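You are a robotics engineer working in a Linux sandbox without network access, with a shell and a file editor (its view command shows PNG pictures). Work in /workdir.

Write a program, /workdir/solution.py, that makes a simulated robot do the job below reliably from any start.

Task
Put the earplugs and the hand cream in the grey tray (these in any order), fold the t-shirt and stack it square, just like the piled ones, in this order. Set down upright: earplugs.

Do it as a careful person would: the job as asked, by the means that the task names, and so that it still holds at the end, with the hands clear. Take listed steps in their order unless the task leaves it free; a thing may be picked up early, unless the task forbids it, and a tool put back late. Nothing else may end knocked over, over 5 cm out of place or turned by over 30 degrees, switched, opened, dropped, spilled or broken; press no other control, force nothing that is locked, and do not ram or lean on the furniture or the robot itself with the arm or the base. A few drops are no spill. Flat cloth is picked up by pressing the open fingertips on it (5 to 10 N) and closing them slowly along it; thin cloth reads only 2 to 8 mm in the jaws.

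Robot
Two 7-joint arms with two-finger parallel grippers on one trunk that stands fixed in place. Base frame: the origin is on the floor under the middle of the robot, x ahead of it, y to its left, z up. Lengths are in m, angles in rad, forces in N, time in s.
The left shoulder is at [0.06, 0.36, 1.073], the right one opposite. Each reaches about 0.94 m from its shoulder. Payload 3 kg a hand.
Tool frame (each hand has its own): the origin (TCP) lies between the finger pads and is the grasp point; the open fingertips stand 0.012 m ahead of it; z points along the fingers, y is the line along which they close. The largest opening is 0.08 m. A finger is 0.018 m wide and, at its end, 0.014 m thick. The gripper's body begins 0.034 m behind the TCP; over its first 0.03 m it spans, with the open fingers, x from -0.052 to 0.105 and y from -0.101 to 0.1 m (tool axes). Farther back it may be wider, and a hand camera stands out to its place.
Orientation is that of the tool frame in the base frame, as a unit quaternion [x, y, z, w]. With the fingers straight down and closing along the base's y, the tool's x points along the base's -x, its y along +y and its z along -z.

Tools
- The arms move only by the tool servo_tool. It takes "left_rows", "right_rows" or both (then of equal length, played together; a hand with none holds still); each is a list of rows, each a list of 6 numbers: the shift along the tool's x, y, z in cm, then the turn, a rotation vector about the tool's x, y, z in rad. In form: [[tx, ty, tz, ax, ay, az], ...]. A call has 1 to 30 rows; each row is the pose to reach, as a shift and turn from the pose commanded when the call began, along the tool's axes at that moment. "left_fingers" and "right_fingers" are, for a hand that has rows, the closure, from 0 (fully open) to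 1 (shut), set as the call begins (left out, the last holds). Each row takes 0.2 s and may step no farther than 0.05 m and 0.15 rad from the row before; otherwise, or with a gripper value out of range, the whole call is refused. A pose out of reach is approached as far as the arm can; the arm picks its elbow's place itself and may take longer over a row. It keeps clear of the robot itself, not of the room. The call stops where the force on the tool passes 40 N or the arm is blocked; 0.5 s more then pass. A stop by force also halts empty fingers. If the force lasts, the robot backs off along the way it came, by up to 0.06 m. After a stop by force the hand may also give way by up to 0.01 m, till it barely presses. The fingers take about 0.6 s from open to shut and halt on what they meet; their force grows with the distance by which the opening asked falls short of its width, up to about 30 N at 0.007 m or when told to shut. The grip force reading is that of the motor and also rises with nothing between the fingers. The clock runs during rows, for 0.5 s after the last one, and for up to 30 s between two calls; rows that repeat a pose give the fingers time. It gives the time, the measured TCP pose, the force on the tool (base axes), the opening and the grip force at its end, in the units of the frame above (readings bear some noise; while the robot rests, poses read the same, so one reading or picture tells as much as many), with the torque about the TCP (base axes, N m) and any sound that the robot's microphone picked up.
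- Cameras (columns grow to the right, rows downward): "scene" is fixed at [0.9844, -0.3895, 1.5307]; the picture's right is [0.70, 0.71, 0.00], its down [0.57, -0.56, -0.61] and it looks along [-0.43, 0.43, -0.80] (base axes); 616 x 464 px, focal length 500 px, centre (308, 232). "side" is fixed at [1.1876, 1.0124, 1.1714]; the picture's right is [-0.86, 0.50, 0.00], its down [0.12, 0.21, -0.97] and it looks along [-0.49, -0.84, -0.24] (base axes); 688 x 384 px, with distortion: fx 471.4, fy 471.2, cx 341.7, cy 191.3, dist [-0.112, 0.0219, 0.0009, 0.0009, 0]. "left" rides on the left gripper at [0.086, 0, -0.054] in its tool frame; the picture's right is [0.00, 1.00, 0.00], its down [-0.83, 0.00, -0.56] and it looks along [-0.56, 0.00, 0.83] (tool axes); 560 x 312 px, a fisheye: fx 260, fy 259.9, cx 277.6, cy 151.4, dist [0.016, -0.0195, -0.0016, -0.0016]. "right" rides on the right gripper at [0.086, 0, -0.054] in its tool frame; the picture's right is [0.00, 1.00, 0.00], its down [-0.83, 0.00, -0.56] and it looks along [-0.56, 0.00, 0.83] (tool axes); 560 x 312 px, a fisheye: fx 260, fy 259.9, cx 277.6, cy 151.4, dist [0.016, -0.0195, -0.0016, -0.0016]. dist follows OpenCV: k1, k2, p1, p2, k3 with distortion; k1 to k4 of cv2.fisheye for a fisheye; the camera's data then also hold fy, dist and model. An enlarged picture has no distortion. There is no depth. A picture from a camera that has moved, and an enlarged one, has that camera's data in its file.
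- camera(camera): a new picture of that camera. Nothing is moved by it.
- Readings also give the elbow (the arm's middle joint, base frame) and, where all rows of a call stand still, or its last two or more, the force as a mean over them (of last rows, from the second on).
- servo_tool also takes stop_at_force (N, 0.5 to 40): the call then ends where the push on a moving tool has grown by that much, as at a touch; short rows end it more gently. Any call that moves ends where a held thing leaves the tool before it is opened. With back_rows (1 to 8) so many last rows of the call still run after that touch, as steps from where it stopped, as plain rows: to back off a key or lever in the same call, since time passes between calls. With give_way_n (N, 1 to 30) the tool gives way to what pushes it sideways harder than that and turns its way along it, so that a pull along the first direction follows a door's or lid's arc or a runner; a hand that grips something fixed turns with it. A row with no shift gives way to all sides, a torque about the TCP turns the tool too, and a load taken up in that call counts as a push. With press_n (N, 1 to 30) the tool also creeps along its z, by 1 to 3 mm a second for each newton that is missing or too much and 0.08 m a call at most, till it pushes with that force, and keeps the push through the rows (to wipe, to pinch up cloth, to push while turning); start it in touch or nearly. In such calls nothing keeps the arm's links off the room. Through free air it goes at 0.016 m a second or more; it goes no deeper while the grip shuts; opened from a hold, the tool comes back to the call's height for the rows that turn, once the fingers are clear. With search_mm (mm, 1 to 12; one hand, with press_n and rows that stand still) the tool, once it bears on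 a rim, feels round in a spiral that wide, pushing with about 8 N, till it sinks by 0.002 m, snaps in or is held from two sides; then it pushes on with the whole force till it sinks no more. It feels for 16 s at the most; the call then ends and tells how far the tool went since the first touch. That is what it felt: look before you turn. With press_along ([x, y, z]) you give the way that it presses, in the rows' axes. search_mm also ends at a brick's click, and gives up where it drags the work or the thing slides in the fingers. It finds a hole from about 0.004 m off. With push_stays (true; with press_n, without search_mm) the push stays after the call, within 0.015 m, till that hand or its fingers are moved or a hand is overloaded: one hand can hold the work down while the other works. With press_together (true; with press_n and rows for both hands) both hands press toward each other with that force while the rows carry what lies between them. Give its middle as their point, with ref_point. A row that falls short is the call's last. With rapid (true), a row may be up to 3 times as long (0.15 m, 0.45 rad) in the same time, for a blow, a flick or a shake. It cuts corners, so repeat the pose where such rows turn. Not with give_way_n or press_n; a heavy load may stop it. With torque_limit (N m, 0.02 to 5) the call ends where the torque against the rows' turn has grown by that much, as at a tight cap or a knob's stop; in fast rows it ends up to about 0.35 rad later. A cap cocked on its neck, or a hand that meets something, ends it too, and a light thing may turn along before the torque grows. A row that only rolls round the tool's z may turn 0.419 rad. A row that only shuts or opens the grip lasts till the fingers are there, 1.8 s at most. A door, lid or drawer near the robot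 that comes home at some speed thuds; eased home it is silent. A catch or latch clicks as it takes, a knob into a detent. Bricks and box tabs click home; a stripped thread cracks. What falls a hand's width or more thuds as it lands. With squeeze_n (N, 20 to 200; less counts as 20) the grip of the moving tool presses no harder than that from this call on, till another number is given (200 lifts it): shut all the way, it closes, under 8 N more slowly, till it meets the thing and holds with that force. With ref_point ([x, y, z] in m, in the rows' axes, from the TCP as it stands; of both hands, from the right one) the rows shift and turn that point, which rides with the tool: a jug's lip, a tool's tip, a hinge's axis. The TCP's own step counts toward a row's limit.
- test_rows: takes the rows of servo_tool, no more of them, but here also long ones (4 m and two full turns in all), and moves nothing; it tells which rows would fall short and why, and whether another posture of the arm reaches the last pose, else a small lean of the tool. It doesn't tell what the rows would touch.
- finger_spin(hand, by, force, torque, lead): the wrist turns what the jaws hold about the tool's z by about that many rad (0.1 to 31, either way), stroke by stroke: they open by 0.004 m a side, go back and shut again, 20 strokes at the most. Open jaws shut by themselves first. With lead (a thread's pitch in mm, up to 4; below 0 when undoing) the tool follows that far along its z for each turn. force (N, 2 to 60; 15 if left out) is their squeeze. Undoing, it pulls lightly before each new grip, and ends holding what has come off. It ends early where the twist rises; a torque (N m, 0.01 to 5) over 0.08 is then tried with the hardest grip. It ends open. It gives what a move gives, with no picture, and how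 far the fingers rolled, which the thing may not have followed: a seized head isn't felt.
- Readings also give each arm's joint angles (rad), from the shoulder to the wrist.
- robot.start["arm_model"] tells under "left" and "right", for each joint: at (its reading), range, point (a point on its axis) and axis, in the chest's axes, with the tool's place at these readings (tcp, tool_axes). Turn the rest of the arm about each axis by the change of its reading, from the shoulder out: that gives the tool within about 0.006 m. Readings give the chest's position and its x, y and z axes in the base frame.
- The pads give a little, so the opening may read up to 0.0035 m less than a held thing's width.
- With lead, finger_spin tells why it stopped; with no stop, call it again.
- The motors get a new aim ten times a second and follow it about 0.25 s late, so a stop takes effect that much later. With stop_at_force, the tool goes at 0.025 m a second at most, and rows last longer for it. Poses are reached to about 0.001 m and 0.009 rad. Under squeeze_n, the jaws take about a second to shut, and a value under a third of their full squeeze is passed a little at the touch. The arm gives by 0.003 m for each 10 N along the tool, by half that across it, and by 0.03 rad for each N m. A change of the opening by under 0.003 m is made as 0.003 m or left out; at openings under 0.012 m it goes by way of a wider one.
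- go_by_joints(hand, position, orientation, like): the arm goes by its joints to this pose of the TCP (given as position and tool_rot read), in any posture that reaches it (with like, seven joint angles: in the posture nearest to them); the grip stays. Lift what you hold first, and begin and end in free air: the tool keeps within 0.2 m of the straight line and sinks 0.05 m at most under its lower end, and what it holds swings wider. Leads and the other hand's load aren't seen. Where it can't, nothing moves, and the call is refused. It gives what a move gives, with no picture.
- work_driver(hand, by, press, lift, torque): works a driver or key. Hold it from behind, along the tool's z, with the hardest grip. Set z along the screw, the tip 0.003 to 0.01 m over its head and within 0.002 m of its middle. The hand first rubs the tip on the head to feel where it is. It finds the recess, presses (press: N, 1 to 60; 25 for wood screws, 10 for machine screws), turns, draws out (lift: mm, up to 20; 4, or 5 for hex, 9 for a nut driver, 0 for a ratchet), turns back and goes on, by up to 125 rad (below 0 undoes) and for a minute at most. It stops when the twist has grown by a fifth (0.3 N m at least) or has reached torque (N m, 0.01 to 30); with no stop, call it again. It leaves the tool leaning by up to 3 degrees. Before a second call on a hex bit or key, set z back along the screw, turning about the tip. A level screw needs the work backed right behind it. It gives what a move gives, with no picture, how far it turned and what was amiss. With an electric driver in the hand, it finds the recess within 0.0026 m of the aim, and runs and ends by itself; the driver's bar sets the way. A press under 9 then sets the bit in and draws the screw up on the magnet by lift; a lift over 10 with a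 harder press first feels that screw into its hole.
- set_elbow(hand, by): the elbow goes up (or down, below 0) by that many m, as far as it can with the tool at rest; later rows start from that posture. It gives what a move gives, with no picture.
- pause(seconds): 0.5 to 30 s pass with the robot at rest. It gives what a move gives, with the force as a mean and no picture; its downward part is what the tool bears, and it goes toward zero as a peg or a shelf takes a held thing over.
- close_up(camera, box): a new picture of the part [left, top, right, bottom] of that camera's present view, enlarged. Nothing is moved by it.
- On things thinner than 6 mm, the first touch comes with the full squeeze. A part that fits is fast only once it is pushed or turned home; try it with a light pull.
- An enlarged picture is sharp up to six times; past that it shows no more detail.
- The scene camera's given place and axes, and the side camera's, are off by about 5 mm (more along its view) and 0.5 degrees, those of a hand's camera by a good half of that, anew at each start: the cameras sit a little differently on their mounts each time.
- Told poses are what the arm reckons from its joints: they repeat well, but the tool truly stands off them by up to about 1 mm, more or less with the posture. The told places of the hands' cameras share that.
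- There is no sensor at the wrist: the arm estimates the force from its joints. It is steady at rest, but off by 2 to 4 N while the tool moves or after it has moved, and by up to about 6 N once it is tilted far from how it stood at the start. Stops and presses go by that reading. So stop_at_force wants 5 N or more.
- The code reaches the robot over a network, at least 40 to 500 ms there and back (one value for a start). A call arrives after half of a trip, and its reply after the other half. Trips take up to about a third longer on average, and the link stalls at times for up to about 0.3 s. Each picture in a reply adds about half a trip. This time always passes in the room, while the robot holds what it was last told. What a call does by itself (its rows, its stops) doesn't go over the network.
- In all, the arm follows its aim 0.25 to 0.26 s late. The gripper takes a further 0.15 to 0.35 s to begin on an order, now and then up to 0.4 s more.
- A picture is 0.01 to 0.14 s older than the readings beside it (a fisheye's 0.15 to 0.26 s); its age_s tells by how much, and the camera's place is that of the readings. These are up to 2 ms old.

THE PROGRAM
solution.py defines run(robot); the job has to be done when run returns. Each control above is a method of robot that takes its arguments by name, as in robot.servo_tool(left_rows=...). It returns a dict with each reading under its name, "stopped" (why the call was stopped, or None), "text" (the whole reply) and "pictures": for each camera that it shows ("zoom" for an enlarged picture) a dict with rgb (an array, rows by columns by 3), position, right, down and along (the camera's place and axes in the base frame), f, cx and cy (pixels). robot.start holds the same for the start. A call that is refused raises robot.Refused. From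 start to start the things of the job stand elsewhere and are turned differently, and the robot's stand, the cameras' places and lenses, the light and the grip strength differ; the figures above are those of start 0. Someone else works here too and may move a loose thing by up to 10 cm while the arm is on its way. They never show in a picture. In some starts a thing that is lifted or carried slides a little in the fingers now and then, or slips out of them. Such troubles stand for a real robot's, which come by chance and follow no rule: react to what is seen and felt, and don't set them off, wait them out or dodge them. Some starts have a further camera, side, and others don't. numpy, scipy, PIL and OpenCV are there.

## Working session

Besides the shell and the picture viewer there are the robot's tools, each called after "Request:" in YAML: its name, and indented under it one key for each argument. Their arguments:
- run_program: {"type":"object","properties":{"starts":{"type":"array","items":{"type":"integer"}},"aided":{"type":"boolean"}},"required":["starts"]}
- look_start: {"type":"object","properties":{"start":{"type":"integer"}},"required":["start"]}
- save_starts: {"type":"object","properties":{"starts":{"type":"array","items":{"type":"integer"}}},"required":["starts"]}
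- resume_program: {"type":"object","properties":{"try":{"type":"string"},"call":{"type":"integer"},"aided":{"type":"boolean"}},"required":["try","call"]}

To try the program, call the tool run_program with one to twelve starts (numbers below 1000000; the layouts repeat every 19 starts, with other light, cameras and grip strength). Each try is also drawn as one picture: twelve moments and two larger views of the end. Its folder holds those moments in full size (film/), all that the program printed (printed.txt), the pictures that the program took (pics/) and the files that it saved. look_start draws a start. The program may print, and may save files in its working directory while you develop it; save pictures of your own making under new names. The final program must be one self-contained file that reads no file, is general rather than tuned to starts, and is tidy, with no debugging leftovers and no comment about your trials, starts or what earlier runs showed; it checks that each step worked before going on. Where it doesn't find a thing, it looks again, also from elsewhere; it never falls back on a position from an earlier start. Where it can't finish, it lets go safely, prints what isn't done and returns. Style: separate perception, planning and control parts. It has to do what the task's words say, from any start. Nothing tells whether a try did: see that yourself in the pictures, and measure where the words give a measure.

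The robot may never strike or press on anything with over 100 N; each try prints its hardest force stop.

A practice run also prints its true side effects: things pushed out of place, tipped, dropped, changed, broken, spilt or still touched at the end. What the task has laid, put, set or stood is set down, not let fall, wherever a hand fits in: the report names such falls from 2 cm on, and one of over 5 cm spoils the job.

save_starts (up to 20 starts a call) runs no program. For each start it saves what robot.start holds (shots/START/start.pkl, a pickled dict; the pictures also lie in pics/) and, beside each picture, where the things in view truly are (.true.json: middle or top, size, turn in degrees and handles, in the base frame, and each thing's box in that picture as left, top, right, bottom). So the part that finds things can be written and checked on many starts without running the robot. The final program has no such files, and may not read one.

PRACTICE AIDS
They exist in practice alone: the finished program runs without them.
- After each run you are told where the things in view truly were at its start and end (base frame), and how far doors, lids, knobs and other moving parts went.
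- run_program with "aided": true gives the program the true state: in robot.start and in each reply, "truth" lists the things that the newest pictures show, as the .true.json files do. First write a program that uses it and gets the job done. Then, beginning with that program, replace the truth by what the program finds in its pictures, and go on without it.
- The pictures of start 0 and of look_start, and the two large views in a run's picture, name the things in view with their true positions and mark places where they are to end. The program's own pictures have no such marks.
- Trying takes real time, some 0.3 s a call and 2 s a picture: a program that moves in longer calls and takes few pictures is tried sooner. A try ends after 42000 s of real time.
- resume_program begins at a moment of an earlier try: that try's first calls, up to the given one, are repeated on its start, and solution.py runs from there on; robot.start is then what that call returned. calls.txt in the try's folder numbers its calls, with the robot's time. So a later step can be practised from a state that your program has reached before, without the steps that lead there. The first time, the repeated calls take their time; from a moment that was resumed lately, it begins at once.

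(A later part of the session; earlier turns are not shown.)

Request:
run_program:
  starts: [282,283,284,285,286,287,288,289,290,291,292,293]

```text
start 282: the program ran to its end; ended at 404 s after 197 calls; force stops 0; side effects: none; picture: runs/103_start282/film.png
truly, at the start (base frame, m): earplugs middle [0.603, 0.159, 0.763], turned -19.0 degrees; grey tray top [0.76, 0.27, 0.744], turned -86.0 degrees; hand cream middle [0.683, 0.085, 0.755], turned 10.0 degrees; work t-shirt middle [0.79, -0.241, 0.757], its own corners (two of the hem, then the upper outer ends) [[0.758, -0.388, 0.742], [0.78, -0.382, 0.741], [0.596, -0.181, 0.741], [0.687, -0.274, 0.746]], the middle of its top edge [0.854, 0.012, 0.746], 32% lying open; grey tray middle [0.76, 0.27, 0.752], turned -86.0 degrees
truly, at the end (base frame, m): earplugs middle [0.802, 0.271, 0.767], turned -15.0 degrees; grey tray top [0.761, 0.266, 0.744], turned -85.0 degrees; hand cream middle [0.74, 0.264, 0.759], turned 15.0 degrees; work t-shirt middle [0.81, -0.662, 0.791], its own corners (two of the hem, then the upper outer ends) [[0.953, -0.681, 0.781], [0.939, -0.684, 0.781], [0.841, -0.602, 0.789], [0.863, -0.732, 0.782]], the middle of its top edge [0.987, -0.673, 0.781], 26% lying open; grey tray middle [0.761, 0.266, 0.752], turned -85.0 degrees; folded work t-shirt middle [0.819, -0.661, 0.769], turned -95.0 degrees; folded work t-shirt middle [0.825, -0.676, 0.749], turned -98.0 degrees

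start 283: the program ran to its end; ended at 438 s after 204 calls; force stops 0; side effects: none; picture: runs/103_start283/film.png
truly, at the start (base frame, m): earplugs middle [0.635, 0.217, 0.763], turned -117.0 degrees; grey tray top [0.752, 0.375, 0.744], turned -68.0 degrees; hand cream middle [0.735, 0.216, 0.755], turned 11.0 degrees; work t-shirt middle [0.79, -0.141, 0.757], its own corners (two of the hem, then the upper outer ends) [[0.758, -0.288, 0.742], [0.78, -0.282, 0.741], [0.596, -0.081, 0.741], [0.687, -0.174, 0.746]], the middle of its top edge [0.854, 0.112, 0.746], 32% lying open; grey tray middle [0.752, 0.375, 0.752], turned -68.0 degrees
truly, at the end (base frame, m): earplugs middle [0.791, 0.39, 0.767], turned -110.0 degrees; grey tray top [0.753, 0.374, 0.744], turned -68.0 degrees; hand cream middle [0.735, 0.366, 0.759], turned 3.0 degrees; work t-shirt middle [0.776, -0.566, 0.791], its own corners (two of the hem, then the upper outer ends) [[0.909, -0.585, 0.781], [0.91, -0.611, 0.791], [0.818, -0.503, 0.789], [0.838, -0.633, 0.78]], the middle of its top edge [0.953, -0.583, 0.781], 27% lying open; grey tray middle [0.753, 0.374, 0.752], turned -68.0 degrees; folded work t-shirt middle [0.788, -0.564, 0.769], turned -95.0 degrees; folded work t-shirt middle [0.792, -0.577, 0.749], turned -97.0 degrees

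start 284: the program ran to its end; ended at 260 s after 117 calls; force stops 0; side effects: none; picture: runs/103_start284/film.png
truly, at the start (base frame, m): earplugs middle [0.61, 0.075, 0.763], turned -83.0 degrees; grey tray top [0.771, 0.18, 0.744], turned -99.0 degrees; hand cream middle [0.618, -0.027, 0.755], turned 0.0 degrees; work t-shirt middle [0.79, -0.291, 0.757], its own corners (two of the hem, then the upper outer ends) [[0.758, -0.438, 0.742], [0.78, -0.432, 0.741], [0.596, -0.231, 0.741], [0.687, -0.324, 0.746]], the middle of its top edge [0.854, -0.038, 0.746], 32% lying open; grey tray middle [0.771, 0.18, 0.752], turned -99.0 degrees
truly, at the end (base frame, m): earplugs middle [0.804, 0.431, 0.767], turned -68.0 degrees; grey tray top [0.765, 0.432, 0.744], turned -90.0 degrees; hand cream middle [0.743, 0.43, 0.759], turned 15.0 degrees; work t-shirt middle [0.7, 0.1, 0.759], its own corners (two of the hem, then the upper outer ends) [[0.536, 0.085, 0.567], [0.568, 0.241, 0.742], [0.828, 0.181, 0.78], [0.623, 0.015, 0.749]], the middle of its top edge [0.706, 0.096, 0.791], 19% lying open
An attempt to fold the shirt in half failed: a move was stopped: stopped in row 11 (right hand): the held thing left the tool; the commanded pose is now the measured one.
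An attempt to fold the shirt in half failed: the shirt's collar was not found.
Stopped, since it was not possible to fold the shirt in half. Not done: fold the t-shirt and stack it; put the tray back; put the pile back.

start 285: the program ran to its end; ended at 444 s after 222 calls; force stops 0; side effects: none; picture: runs/103_start285/film.png
truly, at the start (base frame, m): earplugs middle [0.654, -0.022, 0.763], turned -98.0 degrees; grey tray top [0.703, 0.239, 0.744], turned -80.0 degrees; hand cream middle [0.748, 0.084, 0.755], turned -23.0 degrees; work t-shirt middle [0.79, -0.241, 0.757], its own corners (two of the hem, then the upper outer ends) [[0.758, -0.388, 0.742], [0.78, -0.382, 0.741], [0.596, -0.181, 0.741], [0.687, -0.274, 0.746]], the middle of its top edge [0.854, 0.012, 0.746], 32% lying open; grey tray middle [0.703, 0.239, 0.752], turned -80.0 degrees
truly, at the end (base frame, m): earplugs middle [0.74, 0.252, 0.767], turned -45.0 degrees; grey tray top [0.701, 0.236, 0.744], turned -80.0 degrees; hand cream middle [0.683, 0.232, 0.759], turned -37.0 degrees; work t-shirt middle [0.767, -0.66, 0.79], its own corners (two of the hem, then the upper outer ends) [[0.903, -0.638, 0.781], [0.91, -0.674, 0.781], [0.804, -0.591, 0.789], [0.84, -0.726, 0.781]], the middle of its top edge [0.946, -0.644, 0.781], 27% lying open; grey tray middle [0.701, 0.236, 0.752], turned -80.0 degrees; folded work t-shirt middle [0.775, -0.653, 0.769], turned -85.0 degrees; folded work t-shirt middle [0.781, -0.657, 0.749], turned -90.0 degrees
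An attempt to move the hand cream failed: a move was stopped: stopped in row 5 (left hand): the held thing left the tool; the commanded pose is now the measured one.

start 286: the program ran to its end; ended at 396 s after 207 calls; force stops 0; side effects: none; picture: runs/103_start286/film.png
truly, at the start (base frame, m): earplugs middle [0.695, 0.133, 0.763], turned 73.0 degrees; grey tray top [0.749, 0.291, 0.744], turned -111.0 degrees; hand cream middle [0.826, 0.143, 0.755], turned -92.0 degrees; work t-shirt middle [0.79, -0.191, 0.757], its own corners (two of the hem, then the upper outer ends) [[0.758, -0.338, 0.742], [0.78, -0.332, 0.741], [0.596, -0.131, 0.741], [0.687, -0.224, 0.746]], the middle of its top edge [0.854, 0.062, 0.746], 32% lying open; grey tray middle [0.749, 0.291, 0.752], turned -111.0 degrees
truly, at the end (base frame, m): earplugs middle [0.777, 0.27, 0.767], turned 66.0 degrees; grey tray top [0.743, 0.286, 0.744], turned -111.0 degrees; hand cream middle [0.723, 0.293, 0.759], turned -128.0 degrees; work t-shirt middle [0.838, -0.59, 0.791], its own corners (two of the hem, then the upper outer ends) [[0.992, -0.581, 0.781], [0.963, -0.597, 0.782], [0.873, -0.52, 0.791], [0.905, -0.65, 0.786]], the middle of its top edge [1.005, -0.581, 0.781], 26% lying open; grey tray middle [0.743, 0.286, 0.752], turned -111.0 degrees; folded work t-shirt middle [0.846, -0.587, 0.769], turned -90.0 degrees

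start 287: the program ran to its end; ended at 392 s after 190 calls; force stops 0; side effects: none; picture: runs/103_start287/film.png
truly, at the start (base frame, m): earplugs middle [0.732, 0.127, 0.763], turned -65.0 degrees; grey tray top [0.722, 0.231, 0.744], turned -95.0 degrees; hand cream middle [0.617, -0.008, 0.755], turned -104.0 degrees; work t-shirt middle [0.79, -0.241, 0.757], its own corners (two of the hem, then the upper outer ends) [[0.758, -0.388, 0.742], [0.78, -0.382, 0.741], [0.596, -0.181, 0.741], [0.687, -0.274, 0.746]], the middle of its top edge [0.854, 0.012, 0.746], 32% lying open; grey tray middle [0.722, 0.231, 0.752], turned -95.0 degrees
truly, at the end (base frame, m): earplugs middle [0.764, 0.221, 0.767], turned 5.0 degrees; grey tray top [0.722, 0.227, 0.744], turned -96.0 degrees; hand cream middle [0.702, 0.224, 0.759], turned -110.0 degrees; work t-shirt middle [0.785, -0.652, 0.79], its own corners (two of the hem, then the upper outer ends) [[0.923, -0.654, 0.781], [0.931, -0.666, 0.782], [0.818, -0.58, 0.789], [0.855, -0.717, 0.78]], the middle of its top edge [0.963, -0.643, 0.781], 27% lying open; grey tray middle [0.722, 0.227, 0.752], turned -96.0 degrees; folded work t-shirt middle [0.798, -0.651, 0.769], turned -86.0 degrees; folded work t-shirt middle [0.804, -0.656, 0.749], turned -89.0 degrees

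start 288: the program ran to its end; ended at 476 s after 198 calls; force stops 0; side effects: none; picture: runs/103_start288/film.png
truly, at the start (base frame, m): earplugs middle [0.603, -0.047, 0.763], turned -114.0 degrees; grey tray top [0.799, 0.187, 0.744], turned -117.0 degrees; hand cream middle [0.71, 0.01, 0.755], turned 18.0 degrees; work t-shirt middle [0.79, -0.291, 0.757], its own corners (two of the hem, then the upper outer ends) [[0.758, -0.438, 0.742], [0.78, -0.432, 0.741], [0.596, -0.231, 0.741], [0.687, -0.324, 0.746]], the middle of its top edge [0.854, -0.038, 0.746], 32% lying open; grey tray middle [0.799, 0.187, 0.752], turned -117.0 degrees
truly, at the end (base frame, m): earplugs middle [0.834, 0.155, 0.767], turned -111.0 degrees; grey tray top [0.798, 0.181, 0.744], turned -116.0 degrees; hand cream middle [0.78, 0.186, 0.759], turned -22.0 degrees; work t-shirt middle [0.808, -0.716, 0.791], its own corners (two of the hem, then the upper outer ends) [[0.958, -0.705, 0.781], [0.937, -0.722, 0.783], [0.832, -0.639, 0.788], [0.9, -0.779, 0.78]], the middle of its top edge [0.984, -0.698, 0.781], 27% lying open; grey tray middle [0.798, 0.181, 0.752], turned -116.0 degrees; folded work t-shirt middle [0.815, -0.709, 0.769], turned -85.0 degrees; folded work t-shirt middle [0.821, -0.711, 0.749], turned -88.0 degrees

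start 289: the program ran to its end; ended at 490 s after 227 calls; force stops 0; side effects: none; picture: runs/103_start289/film.png
truly, at the start (base frame, m): earplugs middle [0.665, 0.151, 0.763], turned -108.0 degrees; grey tray top [0.677, 0.341, 0.744], turned -81.0 degrees; hand cream middle [0.786, 0.206, 0.755], turned -165.0 degrees; work t-shirt middle [0.79, -0.141, 0.757], its own corners (two of the hem, then the upper outer ends) [[0.758, -0.288, 0.742], [0.78, -0.282, 0.741], [0.596, -0.081, 0.741], [0.687, -0.174, 0.746]], the middle of its top edge [0.854, 0.112, 0.746], 32% lying open; grey tray middle [0.677, 0.341, 0.752], turned -81.0 degrees
truly, at the end (base frame, m): earplugs middle [0.723, 0.346, 0.767], turned -99.0 degrees; grey tray top [0.68, 0.34, 0.744], turned -81.0 degrees; hand cream middle [0.661, 0.335, 0.759], turned -172.0 degrees; work t-shirt middle [0.807, -0.586, 0.792], its own corners (two of the hem, then the upper outer ends) [[0.944, -0.587, 0.781], [0.947, -0.603, 0.784], [0.852, -0.512, 0.789], [0.857, -0.658, 0.787]], the middle of its top edge [0.972, -0.579, 0.781], 25% lying open; grey tray middle [0.68, 0.34, 0.752], turned -81.0 degrees; folded work t-shirt middle [0.82, -0.584, 0.769], turned -90.0 degrees; folded work t-shirt middle [0.826, -0.592, 0.749], turned -93.0 degrees
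An attempt to move the hand cream failed: a move was stopped: stopped in row 6 (left hand): the held thing left the tool; the commanded pose is now the measured one.

start 290: the program ran to its end; ended at 457 s after 200 calls; force stops 0; side effects: none; picture: runs/103_start290/film.png
truly, at the start (base frame, m): earplugs middle [0.615, 0.191, 0.763], turned -97.0 degrees; grey tray top [0.741, 0.364, 0.744], turned -64.0 degrees; hand cream middle [0.7, 0.216, 0.755], turned -97.0 degrees; work t-shirt middle [0.79, -0.141, 0.757], its own corners (two of the hem, then the upper outer ends) [[0.758, -0.288, 0.742], [0.78, -0.282, 0.741], [0.596, -0.081, 0.741], [0.687, -0.174, 0.746]], the middle of its top edge [0.854, 0.112, 0.746], 32% lying open; grey tray middle [0.741, 0.364, 0.752], turned -64.0 degrees
truly, at the end (base frame, m): earplugs middle [0.774, 0.373, 0.767], turned -101.0 degrees; grey tray top [0.739, 0.358, 0.744], turned -64.0 degrees; hand cream middle [0.721, 0.346, 0.759], turned -131.0 degrees; work t-shirt middle [0.784, -0.591, 0.792], its own corners (two of the hem, then the upper outer ends) [[0.922, -0.621, 0.78], [0.91, -0.639, 0.781], [0.849, -0.533, 0.789], [0.82, -0.661, 0.78]], the middle of its top edge [0.956, -0.635, 0.781], 27% lying open; grey tray middle [0.739, 0.358, 0.752], turned -64.0 degrees; folded work t-shirt middle [0.798, -0.584, 0.769], turned -105.0 degrees; folded work t-shirt middle [0.799, -0.586, 0.749], turned -108.0 degrees

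start 291: the program ran to its end; ended at 456 s after 199 calls; force stops 0; side effects: none; picture: runs/103_start291/film.png
truly, at the start (base frame, m): earplugs middle [0.629, -0.076, 0.763], turned 23.0 degrees; grey tray top [0.709, 0.187, 0.744], turned -104.0 degrees; hand cream middle [0.687, 0.001, 0.755], turned 177.0 degrees; work t-shirt middle [0.79, -0.291, 0.757], its own corners (two of the hem, then the upper outer ends) [[0.758, -0.438, 0.742], [0.78, -0.432, 0.741], [0.596, -0.231, 0.741], [0.687, -0.324, 0.746]], the middle of its top edge [0.854, -0.038, 0.746], 32% lying open; grey tray middle [0.709, 0.187, 0.752], turned -104.0 degrees
truly, at the end (base frame, m): earplugs middle [0.746, 0.174, 0.767], turned 23.0 degrees; grey tray top [0.707, 0.184, 0.744], turned -104.0 degrees; hand cream middle [0.687, 0.187, 0.759], turned 148.0 degrees; work t-shirt middle [0.794, -0.721, 0.791], its own corners (two of the hem, then the upper outer ends) [[0.938, -0.722, 0.783], [0.938, -0.736, 0.781], [0.814, -0.66, 0.788], [0.862, -0.788, 0.781]], the middle of its top edge [0.972, -0.704, 0.781], 26% lying open; grey tray middle [0.707, 0.184, 0.752], turned -104.0 degrees; folded work t-shirt middle [0.81, -0.718, 0.769], turned -89.0 degrees; folded work t-shirt middle [0.821, -0.726, 0.749], turned -91.0 degrees

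start 292: the program ran to its end; ended at 456 s after 203 calls; force stops 0; side effects: none; picture: runs/103_start292/film.png
truly, at the start (base frame, m): earplugs middle [0.607, 0.073, 0.763], turned 159.0 degrees; grey tray top [0.708, 0.238, 0.744], turned -92.0 degrees; hand cream middle [0.619, -0.01, 0.755], turned -116.0 degrees; work t-shirt middle [0.79, -0.241, 0.757], its own corners (two of the hem, then the upper outer ends) [[0.758, -0.388, 0.742], [0.78, -0.382, 0.741], [0.596, -0.181, 0.741], [0.687, -0.274, 0.746]], the middle of its top edge [0.854, 0.012, 0.746], 32% lying open; grey tray middle [0.708, 0.238, 0.752], turned -92.0 degrees
truly, at the end (base frame, m): earplugs middle [0.749, 0.222, 0.767], turned 157.0 degrees; grey tray top [0.706, 0.233, 0.744], turned -92.0 degrees; hand cream middle [0.689, 0.235, 0.759], turned -118.0 degrees; work t-shirt middle [0.803, -0.666, 0.792], its own corners (two of the hem, then the upper outer ends) [[0.954, -0.623, 0.781], [0.941, -0.67, 0.78], [0.815, -0.597, 0.794], [0.893, -0.711, 0.784]], the middle of its top edge [0.969, -0.625, 0.781], 26% lying open; grey tray middle [0.706, 0.233, 0.752], turned -92.0 degrees; folded work t-shirt middle [0.801, -0.662, 0.769], turned -76.0 degrees; folded work t-shirt middle [0.807, -0.659, 0.749], turned -81.0 degrees

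start 293: the program ran to its end; ended at 430 s after 203 calls; force stops 0; side effects: none; picture: runs/103_start293/film.png
truly, at the start (base frame, m): earplugs middle [0.728, 0.065, 0.763], turned 14.0 degrees; grey tray top [0.764, 0.245, 0.744], turned -97.0 degrees; hand cream middle [0.634, 0.041, 0.755], turned 178.0 degrees; work t-shirt middle [0.79, -0.241, 0.757], its own corners (two of the hem, then the upper outer ends) [[0.758, -0.388, 0.742], [0.78, -0.382, 0.741], [0.596, -0.181, 0.741], [0.687, -0.274, 0.746]], the middle of its top edge [0.854, 0.012, 0.746], 32% lying open; grey tray middle [0.764, 0.245, 0.752], turned -97.0 degrees
truly, at the end (base frame, m): earplugs middle [0.804, 0.232, 0.767], turned 52.0 degrees; grey tray top [0.763, 0.24, 0.744], turned -97.0 degrees; hand cream middle [0.742, 0.239, 0.759], turned -174.0 degrees; work t-shirt middle [0.795, -0.69, 0.79], its own corners (two of the hem, then the upper outer ends) [[0.925, -0.704, 0.782], [0.951, -0.729, 0.781], [0.829, -0.628, 0.789], [0.867, -0.755, 0.78]], the middle of its top edge [0.976, -0.683, 0.781], 27% lying open; grey tray middle [0.763, 0.24, 0.752], turned -97.0 degrees; folded work t-shirt middle [0.815, -0.686, 0.769], turned -89.0 degrees; folded work t-shirt middle [0.822, -0.694, 0.749], turned -92.0 degrees
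```

```bash
cd /workdir; python3 dev/fin.py 103 "282:0.819,-0.661,-95,0.987,-0.673 283:0.788,-0.564,-95,0.953,-0.583 285:0.775,-0.653,-85,0.946,-0.644 286:0.846,-0.587,-90,1.005,-0.581 287:0.798,-0.651,-86,0.963,-0.643 288:0.815,-0.709,-85,0.984,-0.698 289:0.82,-0.584,-90,0.972,-0.579 290:0.798,-0.584,-105,0.956,-0.635 291:0.81,-0.718,-89,0.972,-0.704 292:0.801,-0.662,-76,0.969,-0.625 293:0.815,-0.686,-89,0.976,-0.683"; tail -25 runs/103_start284/calls.txt | cut -c1-260; ls runs/103_start284/pics | tail -12
```

```text
282 neck along 16.8 across +0.3
283 neck along 16.6 across -0.5
285 neck along 17.1 across -0.6
286 neck along 15.9 across +0.6
287 neck along 16.5 across -0.4
288 neck along 16.9 across -0.4
289 neck along 15.2 across +0.5
290 neck along 16.6 across -0.8
291 neck along 16.2 across +1.1
292 neck along 17.2 across -0.5
293 neck along 16.1 across +0.0
93 217.2 s servo_tool
94 218.7 s servo_tool
95 224.5 s servo_tool
96 226.1 s servo_tool
97 229.9 s servo_tool
98 233.2 s servo_tool
99 234.7 s servo_tool
100 240.1 s servo_tool
101 241.8 s servo_tool
102 242.9 s servo_tool
103 246.4 s servo_tool
104 246.7 s camera
105 247.3 s camera
106 248.9 s servo_tool
107 249.3 s camera
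108 249.9 s camera
109 252.0 s servo_tool
110 252.5 s camera
111 253.0 s camera
112 254.3 s servo_tool
113 255.4 s servo_tool
114 256.5 s servo_tool
115 257.6 s servo_tool
116 258.7 s servo_tool
117 259.9 s servo_tool
133_left.json
133_left.png
134_right.json
134_right.png
136_left.json
136_left.png
137_right.json
137_right.png
139_left.json
139_left.png
140_right.json
140_right.png
```

View /workdir/v/o.png

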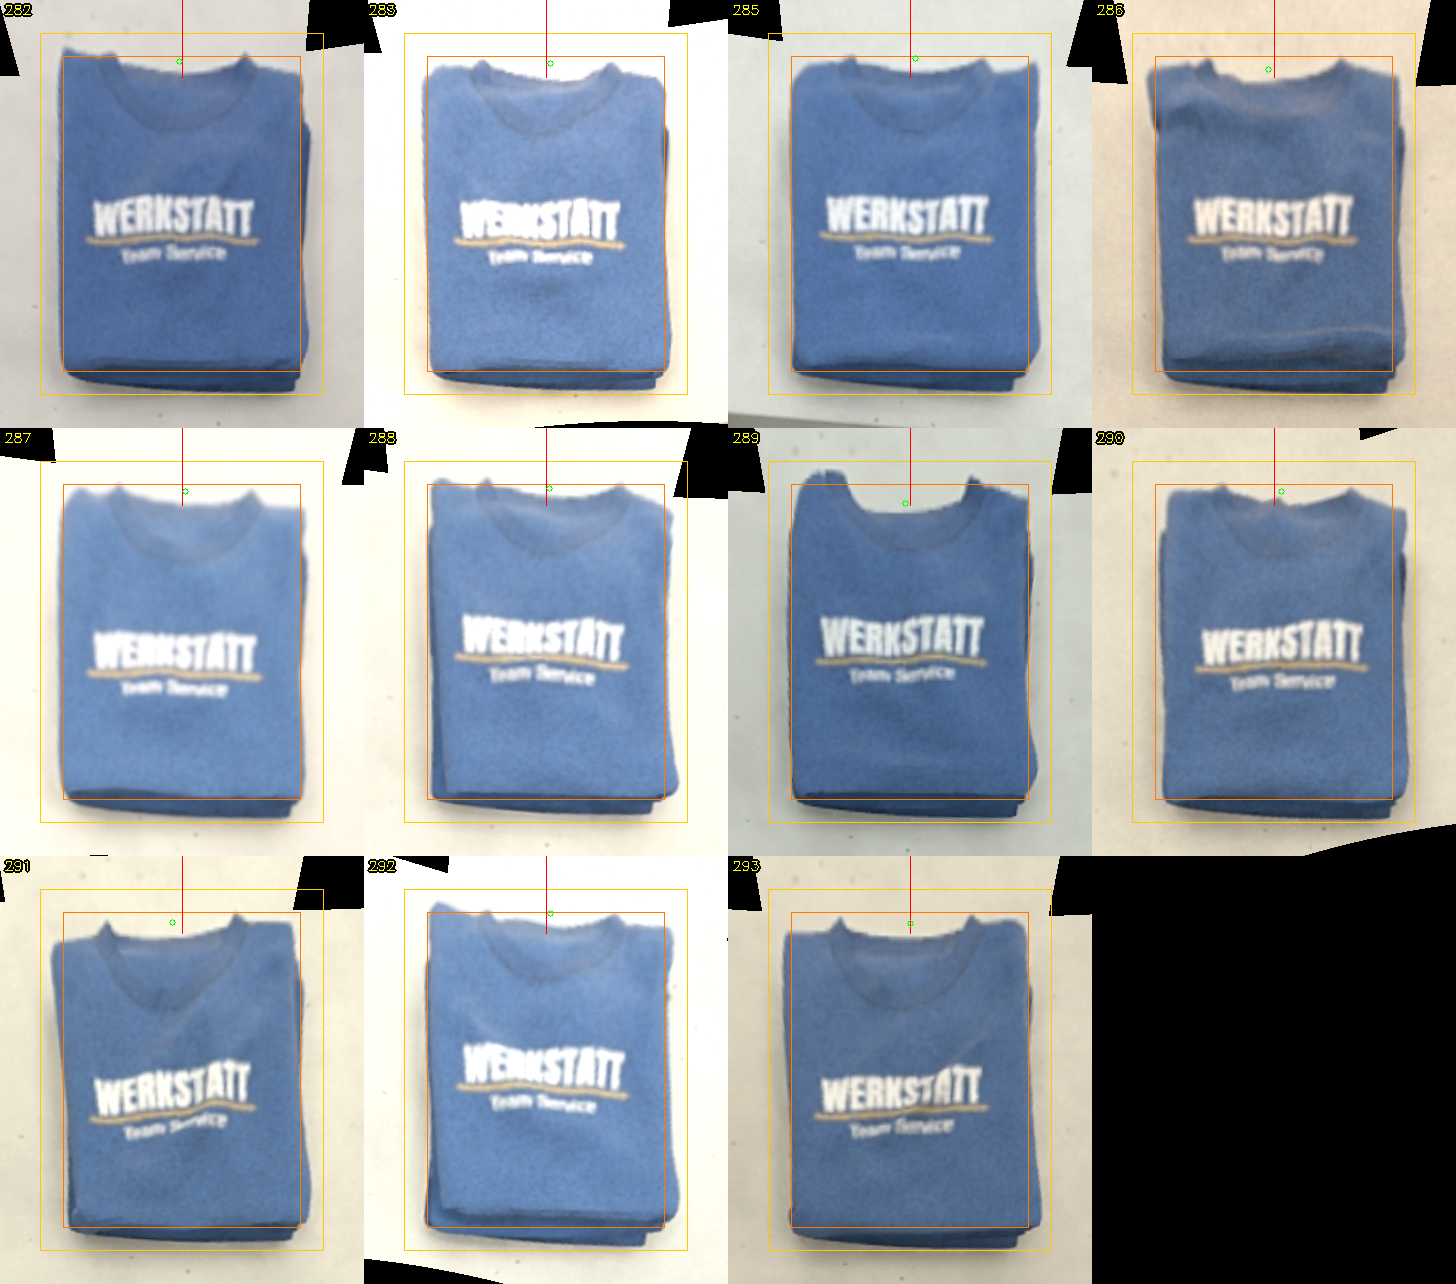

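View /workdir/runs/103_start284/film.png

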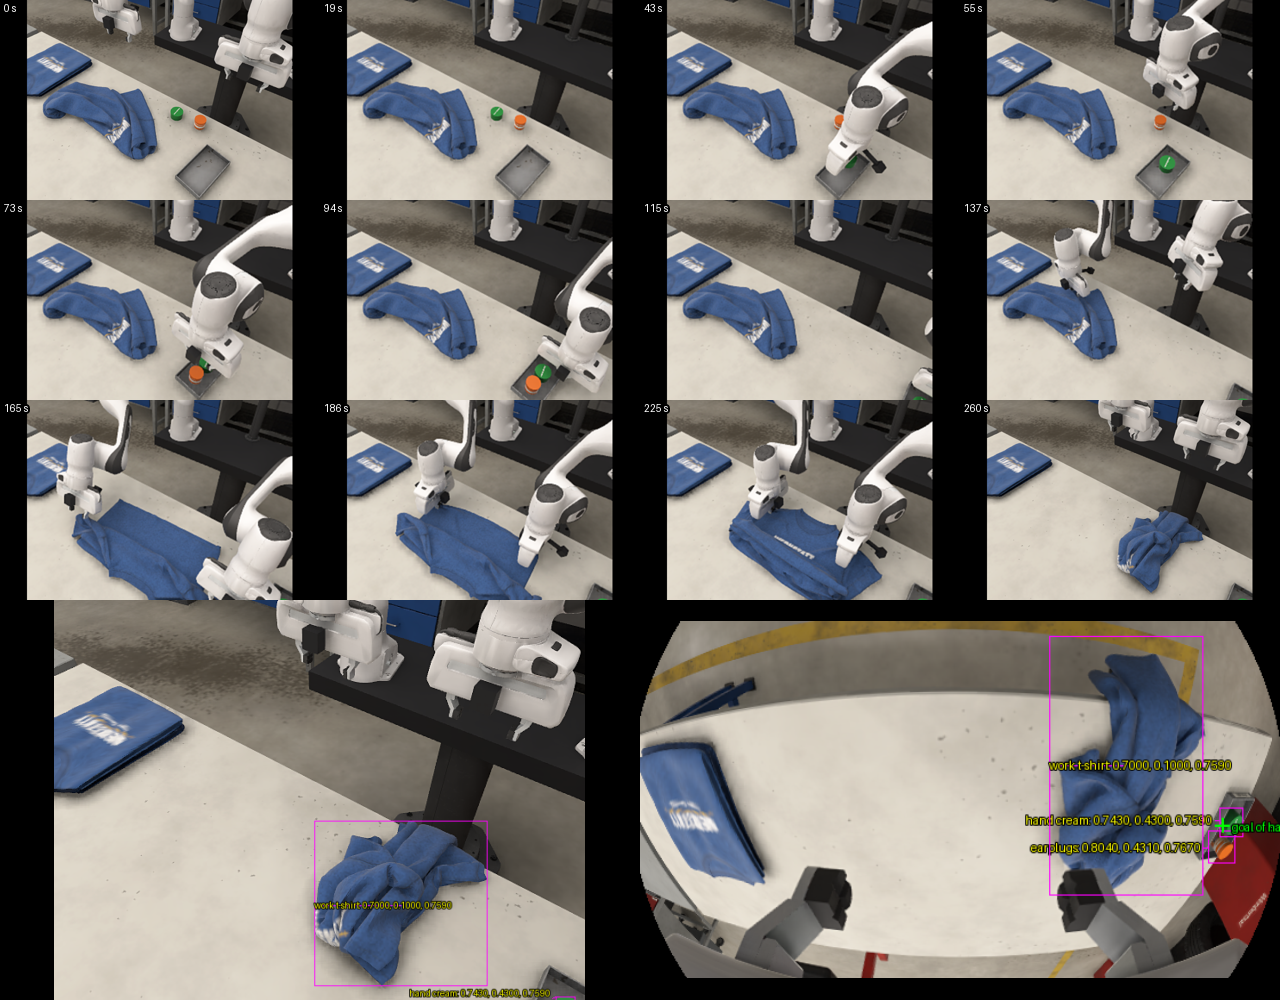

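```bash
cd /workdir; sed -n 70,103p runs/103_start284/calls.txt; ls runs/103_start284/pics | grep png | tail -24 | tr '\n' ' '; ls runs/103_start284/film; ls runs/103_start284; cat dev/fin.py
```

```text
70 148.0 s servo_tool
71 149.5 s servo_tool
72 152.0 s servo_tool
73 156.6 s servo_tool
74 163.4 s servo_tool
75 165.3 s servo_tool
76 166.8 s servo_tool
77 170.2 s servo_tool
78 173.2 s go_by_joints
79 173.6 s camera
80 174.1 s camera
81 179.0 s servo_tool
82 180.5 s servo_tool
83 186.4 s servo_tool
84 187.8 s servo_tool
85 191.6 s servo_tool
86 198.7 s servo_tool
87 199.8 s servo_tool
88 205.6 s servo_tool
89 207.1 s servo_tool
90 211.2 s servo_tool
91 211.6 s camera
92 212.2 s camera
93 217.2 s servo_tool
94 218.7 s servo_tool
95 224.5 s servo_tool
96 226.1 s servo_tool
97 229.9 s servo_tool
98 233.2 s servo_tool
99 234.7 s servo_tool
100 240.1 s servo_tool
101 241.8 s servo_tool
102 242.9 s servo_tool
103 246.4 s servo_tool
016_right.png 018_left.png 021_left.png 023_left.png 025_left.png 037_left.png 040_left.png 042_left.png 054_left.png 057_left.png 075_left.png 077_left.png 079_right.png 082_right.png 102_left.png 103_right.png 118_left.png 119_right.png 133_left.png 134_right.png 136_left.png 137_right.png 139_left.png 140_right.png 00_0s.png
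01_19s.png
02_43s.png
03_55s.png
04_73s.png
05_94s.png
06_115s.png
07_137s.png
08_165s.png
09_186s.png
10_225s.png
11_260s.png
calls.txt
film
film.png
pics
printed.txt
solution.py
#!/usr/bin/env python3
# fin.py RUN "start:px,py,yaw,nx,ny ..." : last picture in the pile's true frame (collar up), with measures
exec(open('/workdir/dev/see.py').read())
res=float(os.environ.get('R',0.0011)); C=int(os.environ.get('C',4)); ims=[]; z=float(os.environ.get('Z',0.795))
for item in sys.argv[2].split():
    s,v=item.split(':'); x,y,yaw,nx,ny=eval(v); pl=Place(np.array([x,y]),yaw+90)
    p=P(sorted(glob.glob(f'/workdir/runs/{sys.argv[1]}_start{s}/pics/*_right.png'))[-1][:-4])
    a=np.arange(0.235,-0.235,-res); b=np.arange(0.2,-0.2,-res); pts=spot(pl,a[:,None]+0*b,b[None]+0*a[:,None]); ch=[]
    for c in range(3): p.maps['c']=p.maps['rgb'][...,c]; ch.append(np.nan_to_num(p.sample('c',lifted(pts,z))))
    im=np.stack(ch[::-1],-1).clip(0,255); im=np.ascontiguousarray((255*(im/255)**0.85).astype(np.uint8))
    px=lambda u,v:(int(round((0.2-v)/res)),int(round((0.235-u)/res)))
    cv2.rectangle(im,px(0.1735+.025,0.1305+.025),px(-0.1735-.025,-0.1305-.025),(0,200,255),1)
    cv2.rectangle(im,px(0.1735,0.1305),px(-0.1735,-0.1305),(0,120,255),1)
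    cv2.line(im,px(0.235,0),px(0.15,0),(0,0,255),1)
    n=local(pl,[nx,ny]); cv2.circle(im,px(*n),3,(0,255,0),1)
    print(s,'neck along %.1f across %+.1f'%(100*n[0],100*n[1]))
    for col,t in(((0,0,0),3),((0,255,255),1)): cv2.putText(im,s,(4,14),0,0.45,col,t)
    ims.append(im)
ims+=[0*ims[0]]*(-len(ims)%C)
cv2.imwrite('/workdir/v/o.png',np.vstack([np.hstack(ims[k:k+C]) for k in range(0,len(ims),C)]))
```

```bash
cd /workdir; cat dev/uv.py; cat dev/mm.py; ls runs/103_start286/pics | grep png | tail -22 | tr '\n' ' '; echo; ls runs/103_start289/pics | grep png | tail -22 | tr '\n' ' '; ls runs/103_start286/film runs/103_start289/film
```

```text
#!/usr/bin/env python3
# uv.py RUN starts pair-indices : top-down views of the left/right picture pairs of unaided runs
exec(open('/workdir/dev/see.py').read())
xr=eval(os.environ.get('X','0.48,0.98')); yr=eval(os.environ.get('Y','-0.33,0.42')); res=float(os.environ.get('R',0.0016)); C=int(os.environ.get('C',3)); ims=[]
for rs in sys.argv[2].split(','):
    run,s=rs.split(':') if ':' in rs else (sys.argv[1],rs)
    fs=[f[:-4] for f in sorted(glob.glob(f'/workdir/runs/{run}_start{s}/pics/*.png'))]; n=lambda f:int(os.path.basename(f)[:3])
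    pairs=[(a,b) for a,b in zip(fs,fs[1:]) if a.endswith('left') and b.endswith('right') and n(b)==n(a)+1 and n(a)>20]
    for k in sys.argv[3].split(','):
        ps=[P(f) for f in pairs[int(k)]]; g=Grid(xr,yr,res); ch=[]
        for c in range(3):
            for p in ps: p.maps['c']=p.maps['rgb'][...,c]
            ch.append(np.nan_to_num(g.view(ps,'c',0.75)))
        im=np.stack(ch[::-1],-1).clip(0,255); im=255*(im/255)**0.85
        im=np.ascontiguousarray(im.astype(np.uint8).transpose(1,0,2)[::-1,::-1])
        px=lambda x,y:(int(round(im.shape[1]-1-(y-yr[0])/res)),int(round(im.shape[0]-1-(x-xr[0])/res)))
        for x in np.arange(np.ceil(xr[0]*10),xr[1]*10)/10:
            for y in np.arange(np.ceil(yr[0]*10),yr[1]*10)/10: cv2.drawMarker(im,px(x,y),(0,0,255),cv2.MARKER_CROSS,4)
        for col,t in(((0,0,0),3),((0,255,255),1)): cv2.putText(im,f'{s}:{n(pairs[int(k)][0])} of {len(pairs)}',(4,14),0,0.45,col,t)
        ims.append(im)
ims+=[0*ims[0]]*(-len(ims)%C)
cv2.imwrite('/workdir/v/o.png',np.vstack([np.hstack(ims[k:k+C]) for k in range(0,len(ims),C)]))
#!/usr/bin/env python3
# mm.py run starts(comma) glob [a:b] : one row per start
import sys,glob,cv2,numpy as np,os
W=int(os.environ.get('W',300)); rows=[]; C=int(os.environ.get('C',99))
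for s in sys.argv[2].split(','):
    fs=[f for f in sorted(glob.glob(f'/workdir/runs/{sys.argv[1]}_start{s}/{sys.argv[3] if "/" in sys.argv[3] else "pics/*"+sys.argv[3]+"*"}.png')) if '/000_' not in f]
    if len(sys.argv)>4: fs=eval(f'fs[{sys.argv[4]}]') if ':' in sys.argv[4] else [fs[int(k)] for k in sys.argv[4].split(',') if int(k)<len(fs)]
    ims=[]
    for f in fs:
        i=cv2.imread(f); i=cv2.resize(i,(W,int(i.shape[0]*W/i.shape[1])),interpolation=cv2.INTER_AREA if i.shape[1]>W else cv2.INTER_CUBIC)
        for col,t in(((0,0,0),3),((0,255,255),1)): cv2.putText(i,s+':'+os.path.basename(f)[:-4],(4,14),0,0.5,col,t)
        ims.append(i)
    rows+=[ims[k:k+C] for k in range(0,len(ims),C)]
n=max(map(len,rows)); out=[]
for r in rows:
    h=max(i.shape[0] for i in r); row=np.zeros((h,W*n,3),np.uint8)
    for j,i in enumerate(r): row[:i.shape[0],j*W:(j+1)*W]=i
    out.append(row)
cv2.imwrite('/workdir/v/m.png',np.vstack(out)); print(np.vstack(out).shape)
069_left.png 071_left.png 074_right.png 076_right.png 097_left.png 098_right.png 120_left.png 121_right.png 131_left.png 132_right.png 146_left.png 147_right.png 149_right.png 158_right.png 167_right.png 214_right.png 216_left.png 227_left.png 229_left.png 231_right.png 239_right.png 244_right.png 
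117_left.png 118_right.png 133_left.png 134_right.png 144_left.png 145_right.png 150_left.png 151_right.png 156_left.png 157_right.png 171_left.png 172_right.png 174_right.png 183_right.png 191_right.png 240_right.png 242_left.png 254_left.png 256_left.png 258_right.png 265_right.png 270_right.png runs/103_start286/film:
00_0s.png
01_20s.png
02_43s.png
03_61s.png
04_93s.png
05_111s.png
06_147s.png
07_177s.png
08_228s.png
09_269s.png
10_338s.png
11_396s.png

runs/103_start289/film:
00_0s.png
01_28s.png
02_52s.png
03_74s.png
04_97s.png
05_126s.png
06_160s.png
07_204s.png
08_253s.png
09_314s.png
10_396s.png
11_490s.png
```

View /workdir/runs/103_start286/film.png

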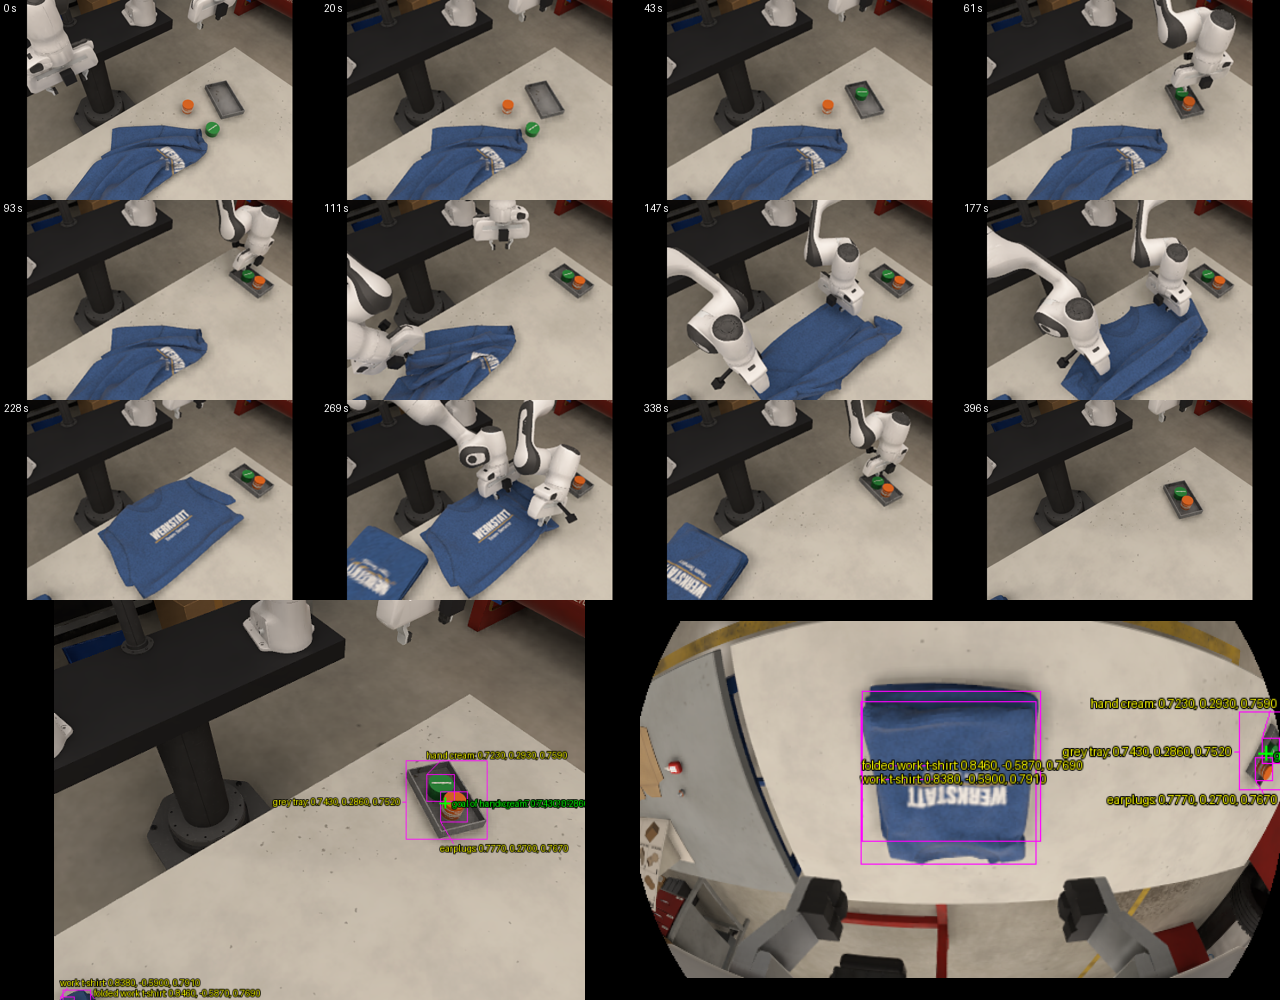

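```bash
cd /workdir; R=0.002 C=4 python3 dev/uv.py 103 282,283,285,286,287,288,289,290,291,292,293 -1; python3 - <<'EOF'
import cv2,numpy as np
rows=[]
for s,ns in ((286,(214,231,239,244)),(289,(240,258,265,270))):
    r=[]
    for n in ns:
        i=cv2.imread(f'/workdir/runs/103_start{s}/pics/{n}_right.png')[:250,150:410]
        i=(255*(i/255)**0.75).astype(np.uint8)
        r.append(cv2.resize(i,None,fx=1.6,fy=1.6,interpolation=cv2.INTER_CUBIC))
    rows.append(np.hstack(r))
cv2.imwrite('/workdir/v/m.png',np.vstack(rows))
EOF
```

```text
(no output)
```

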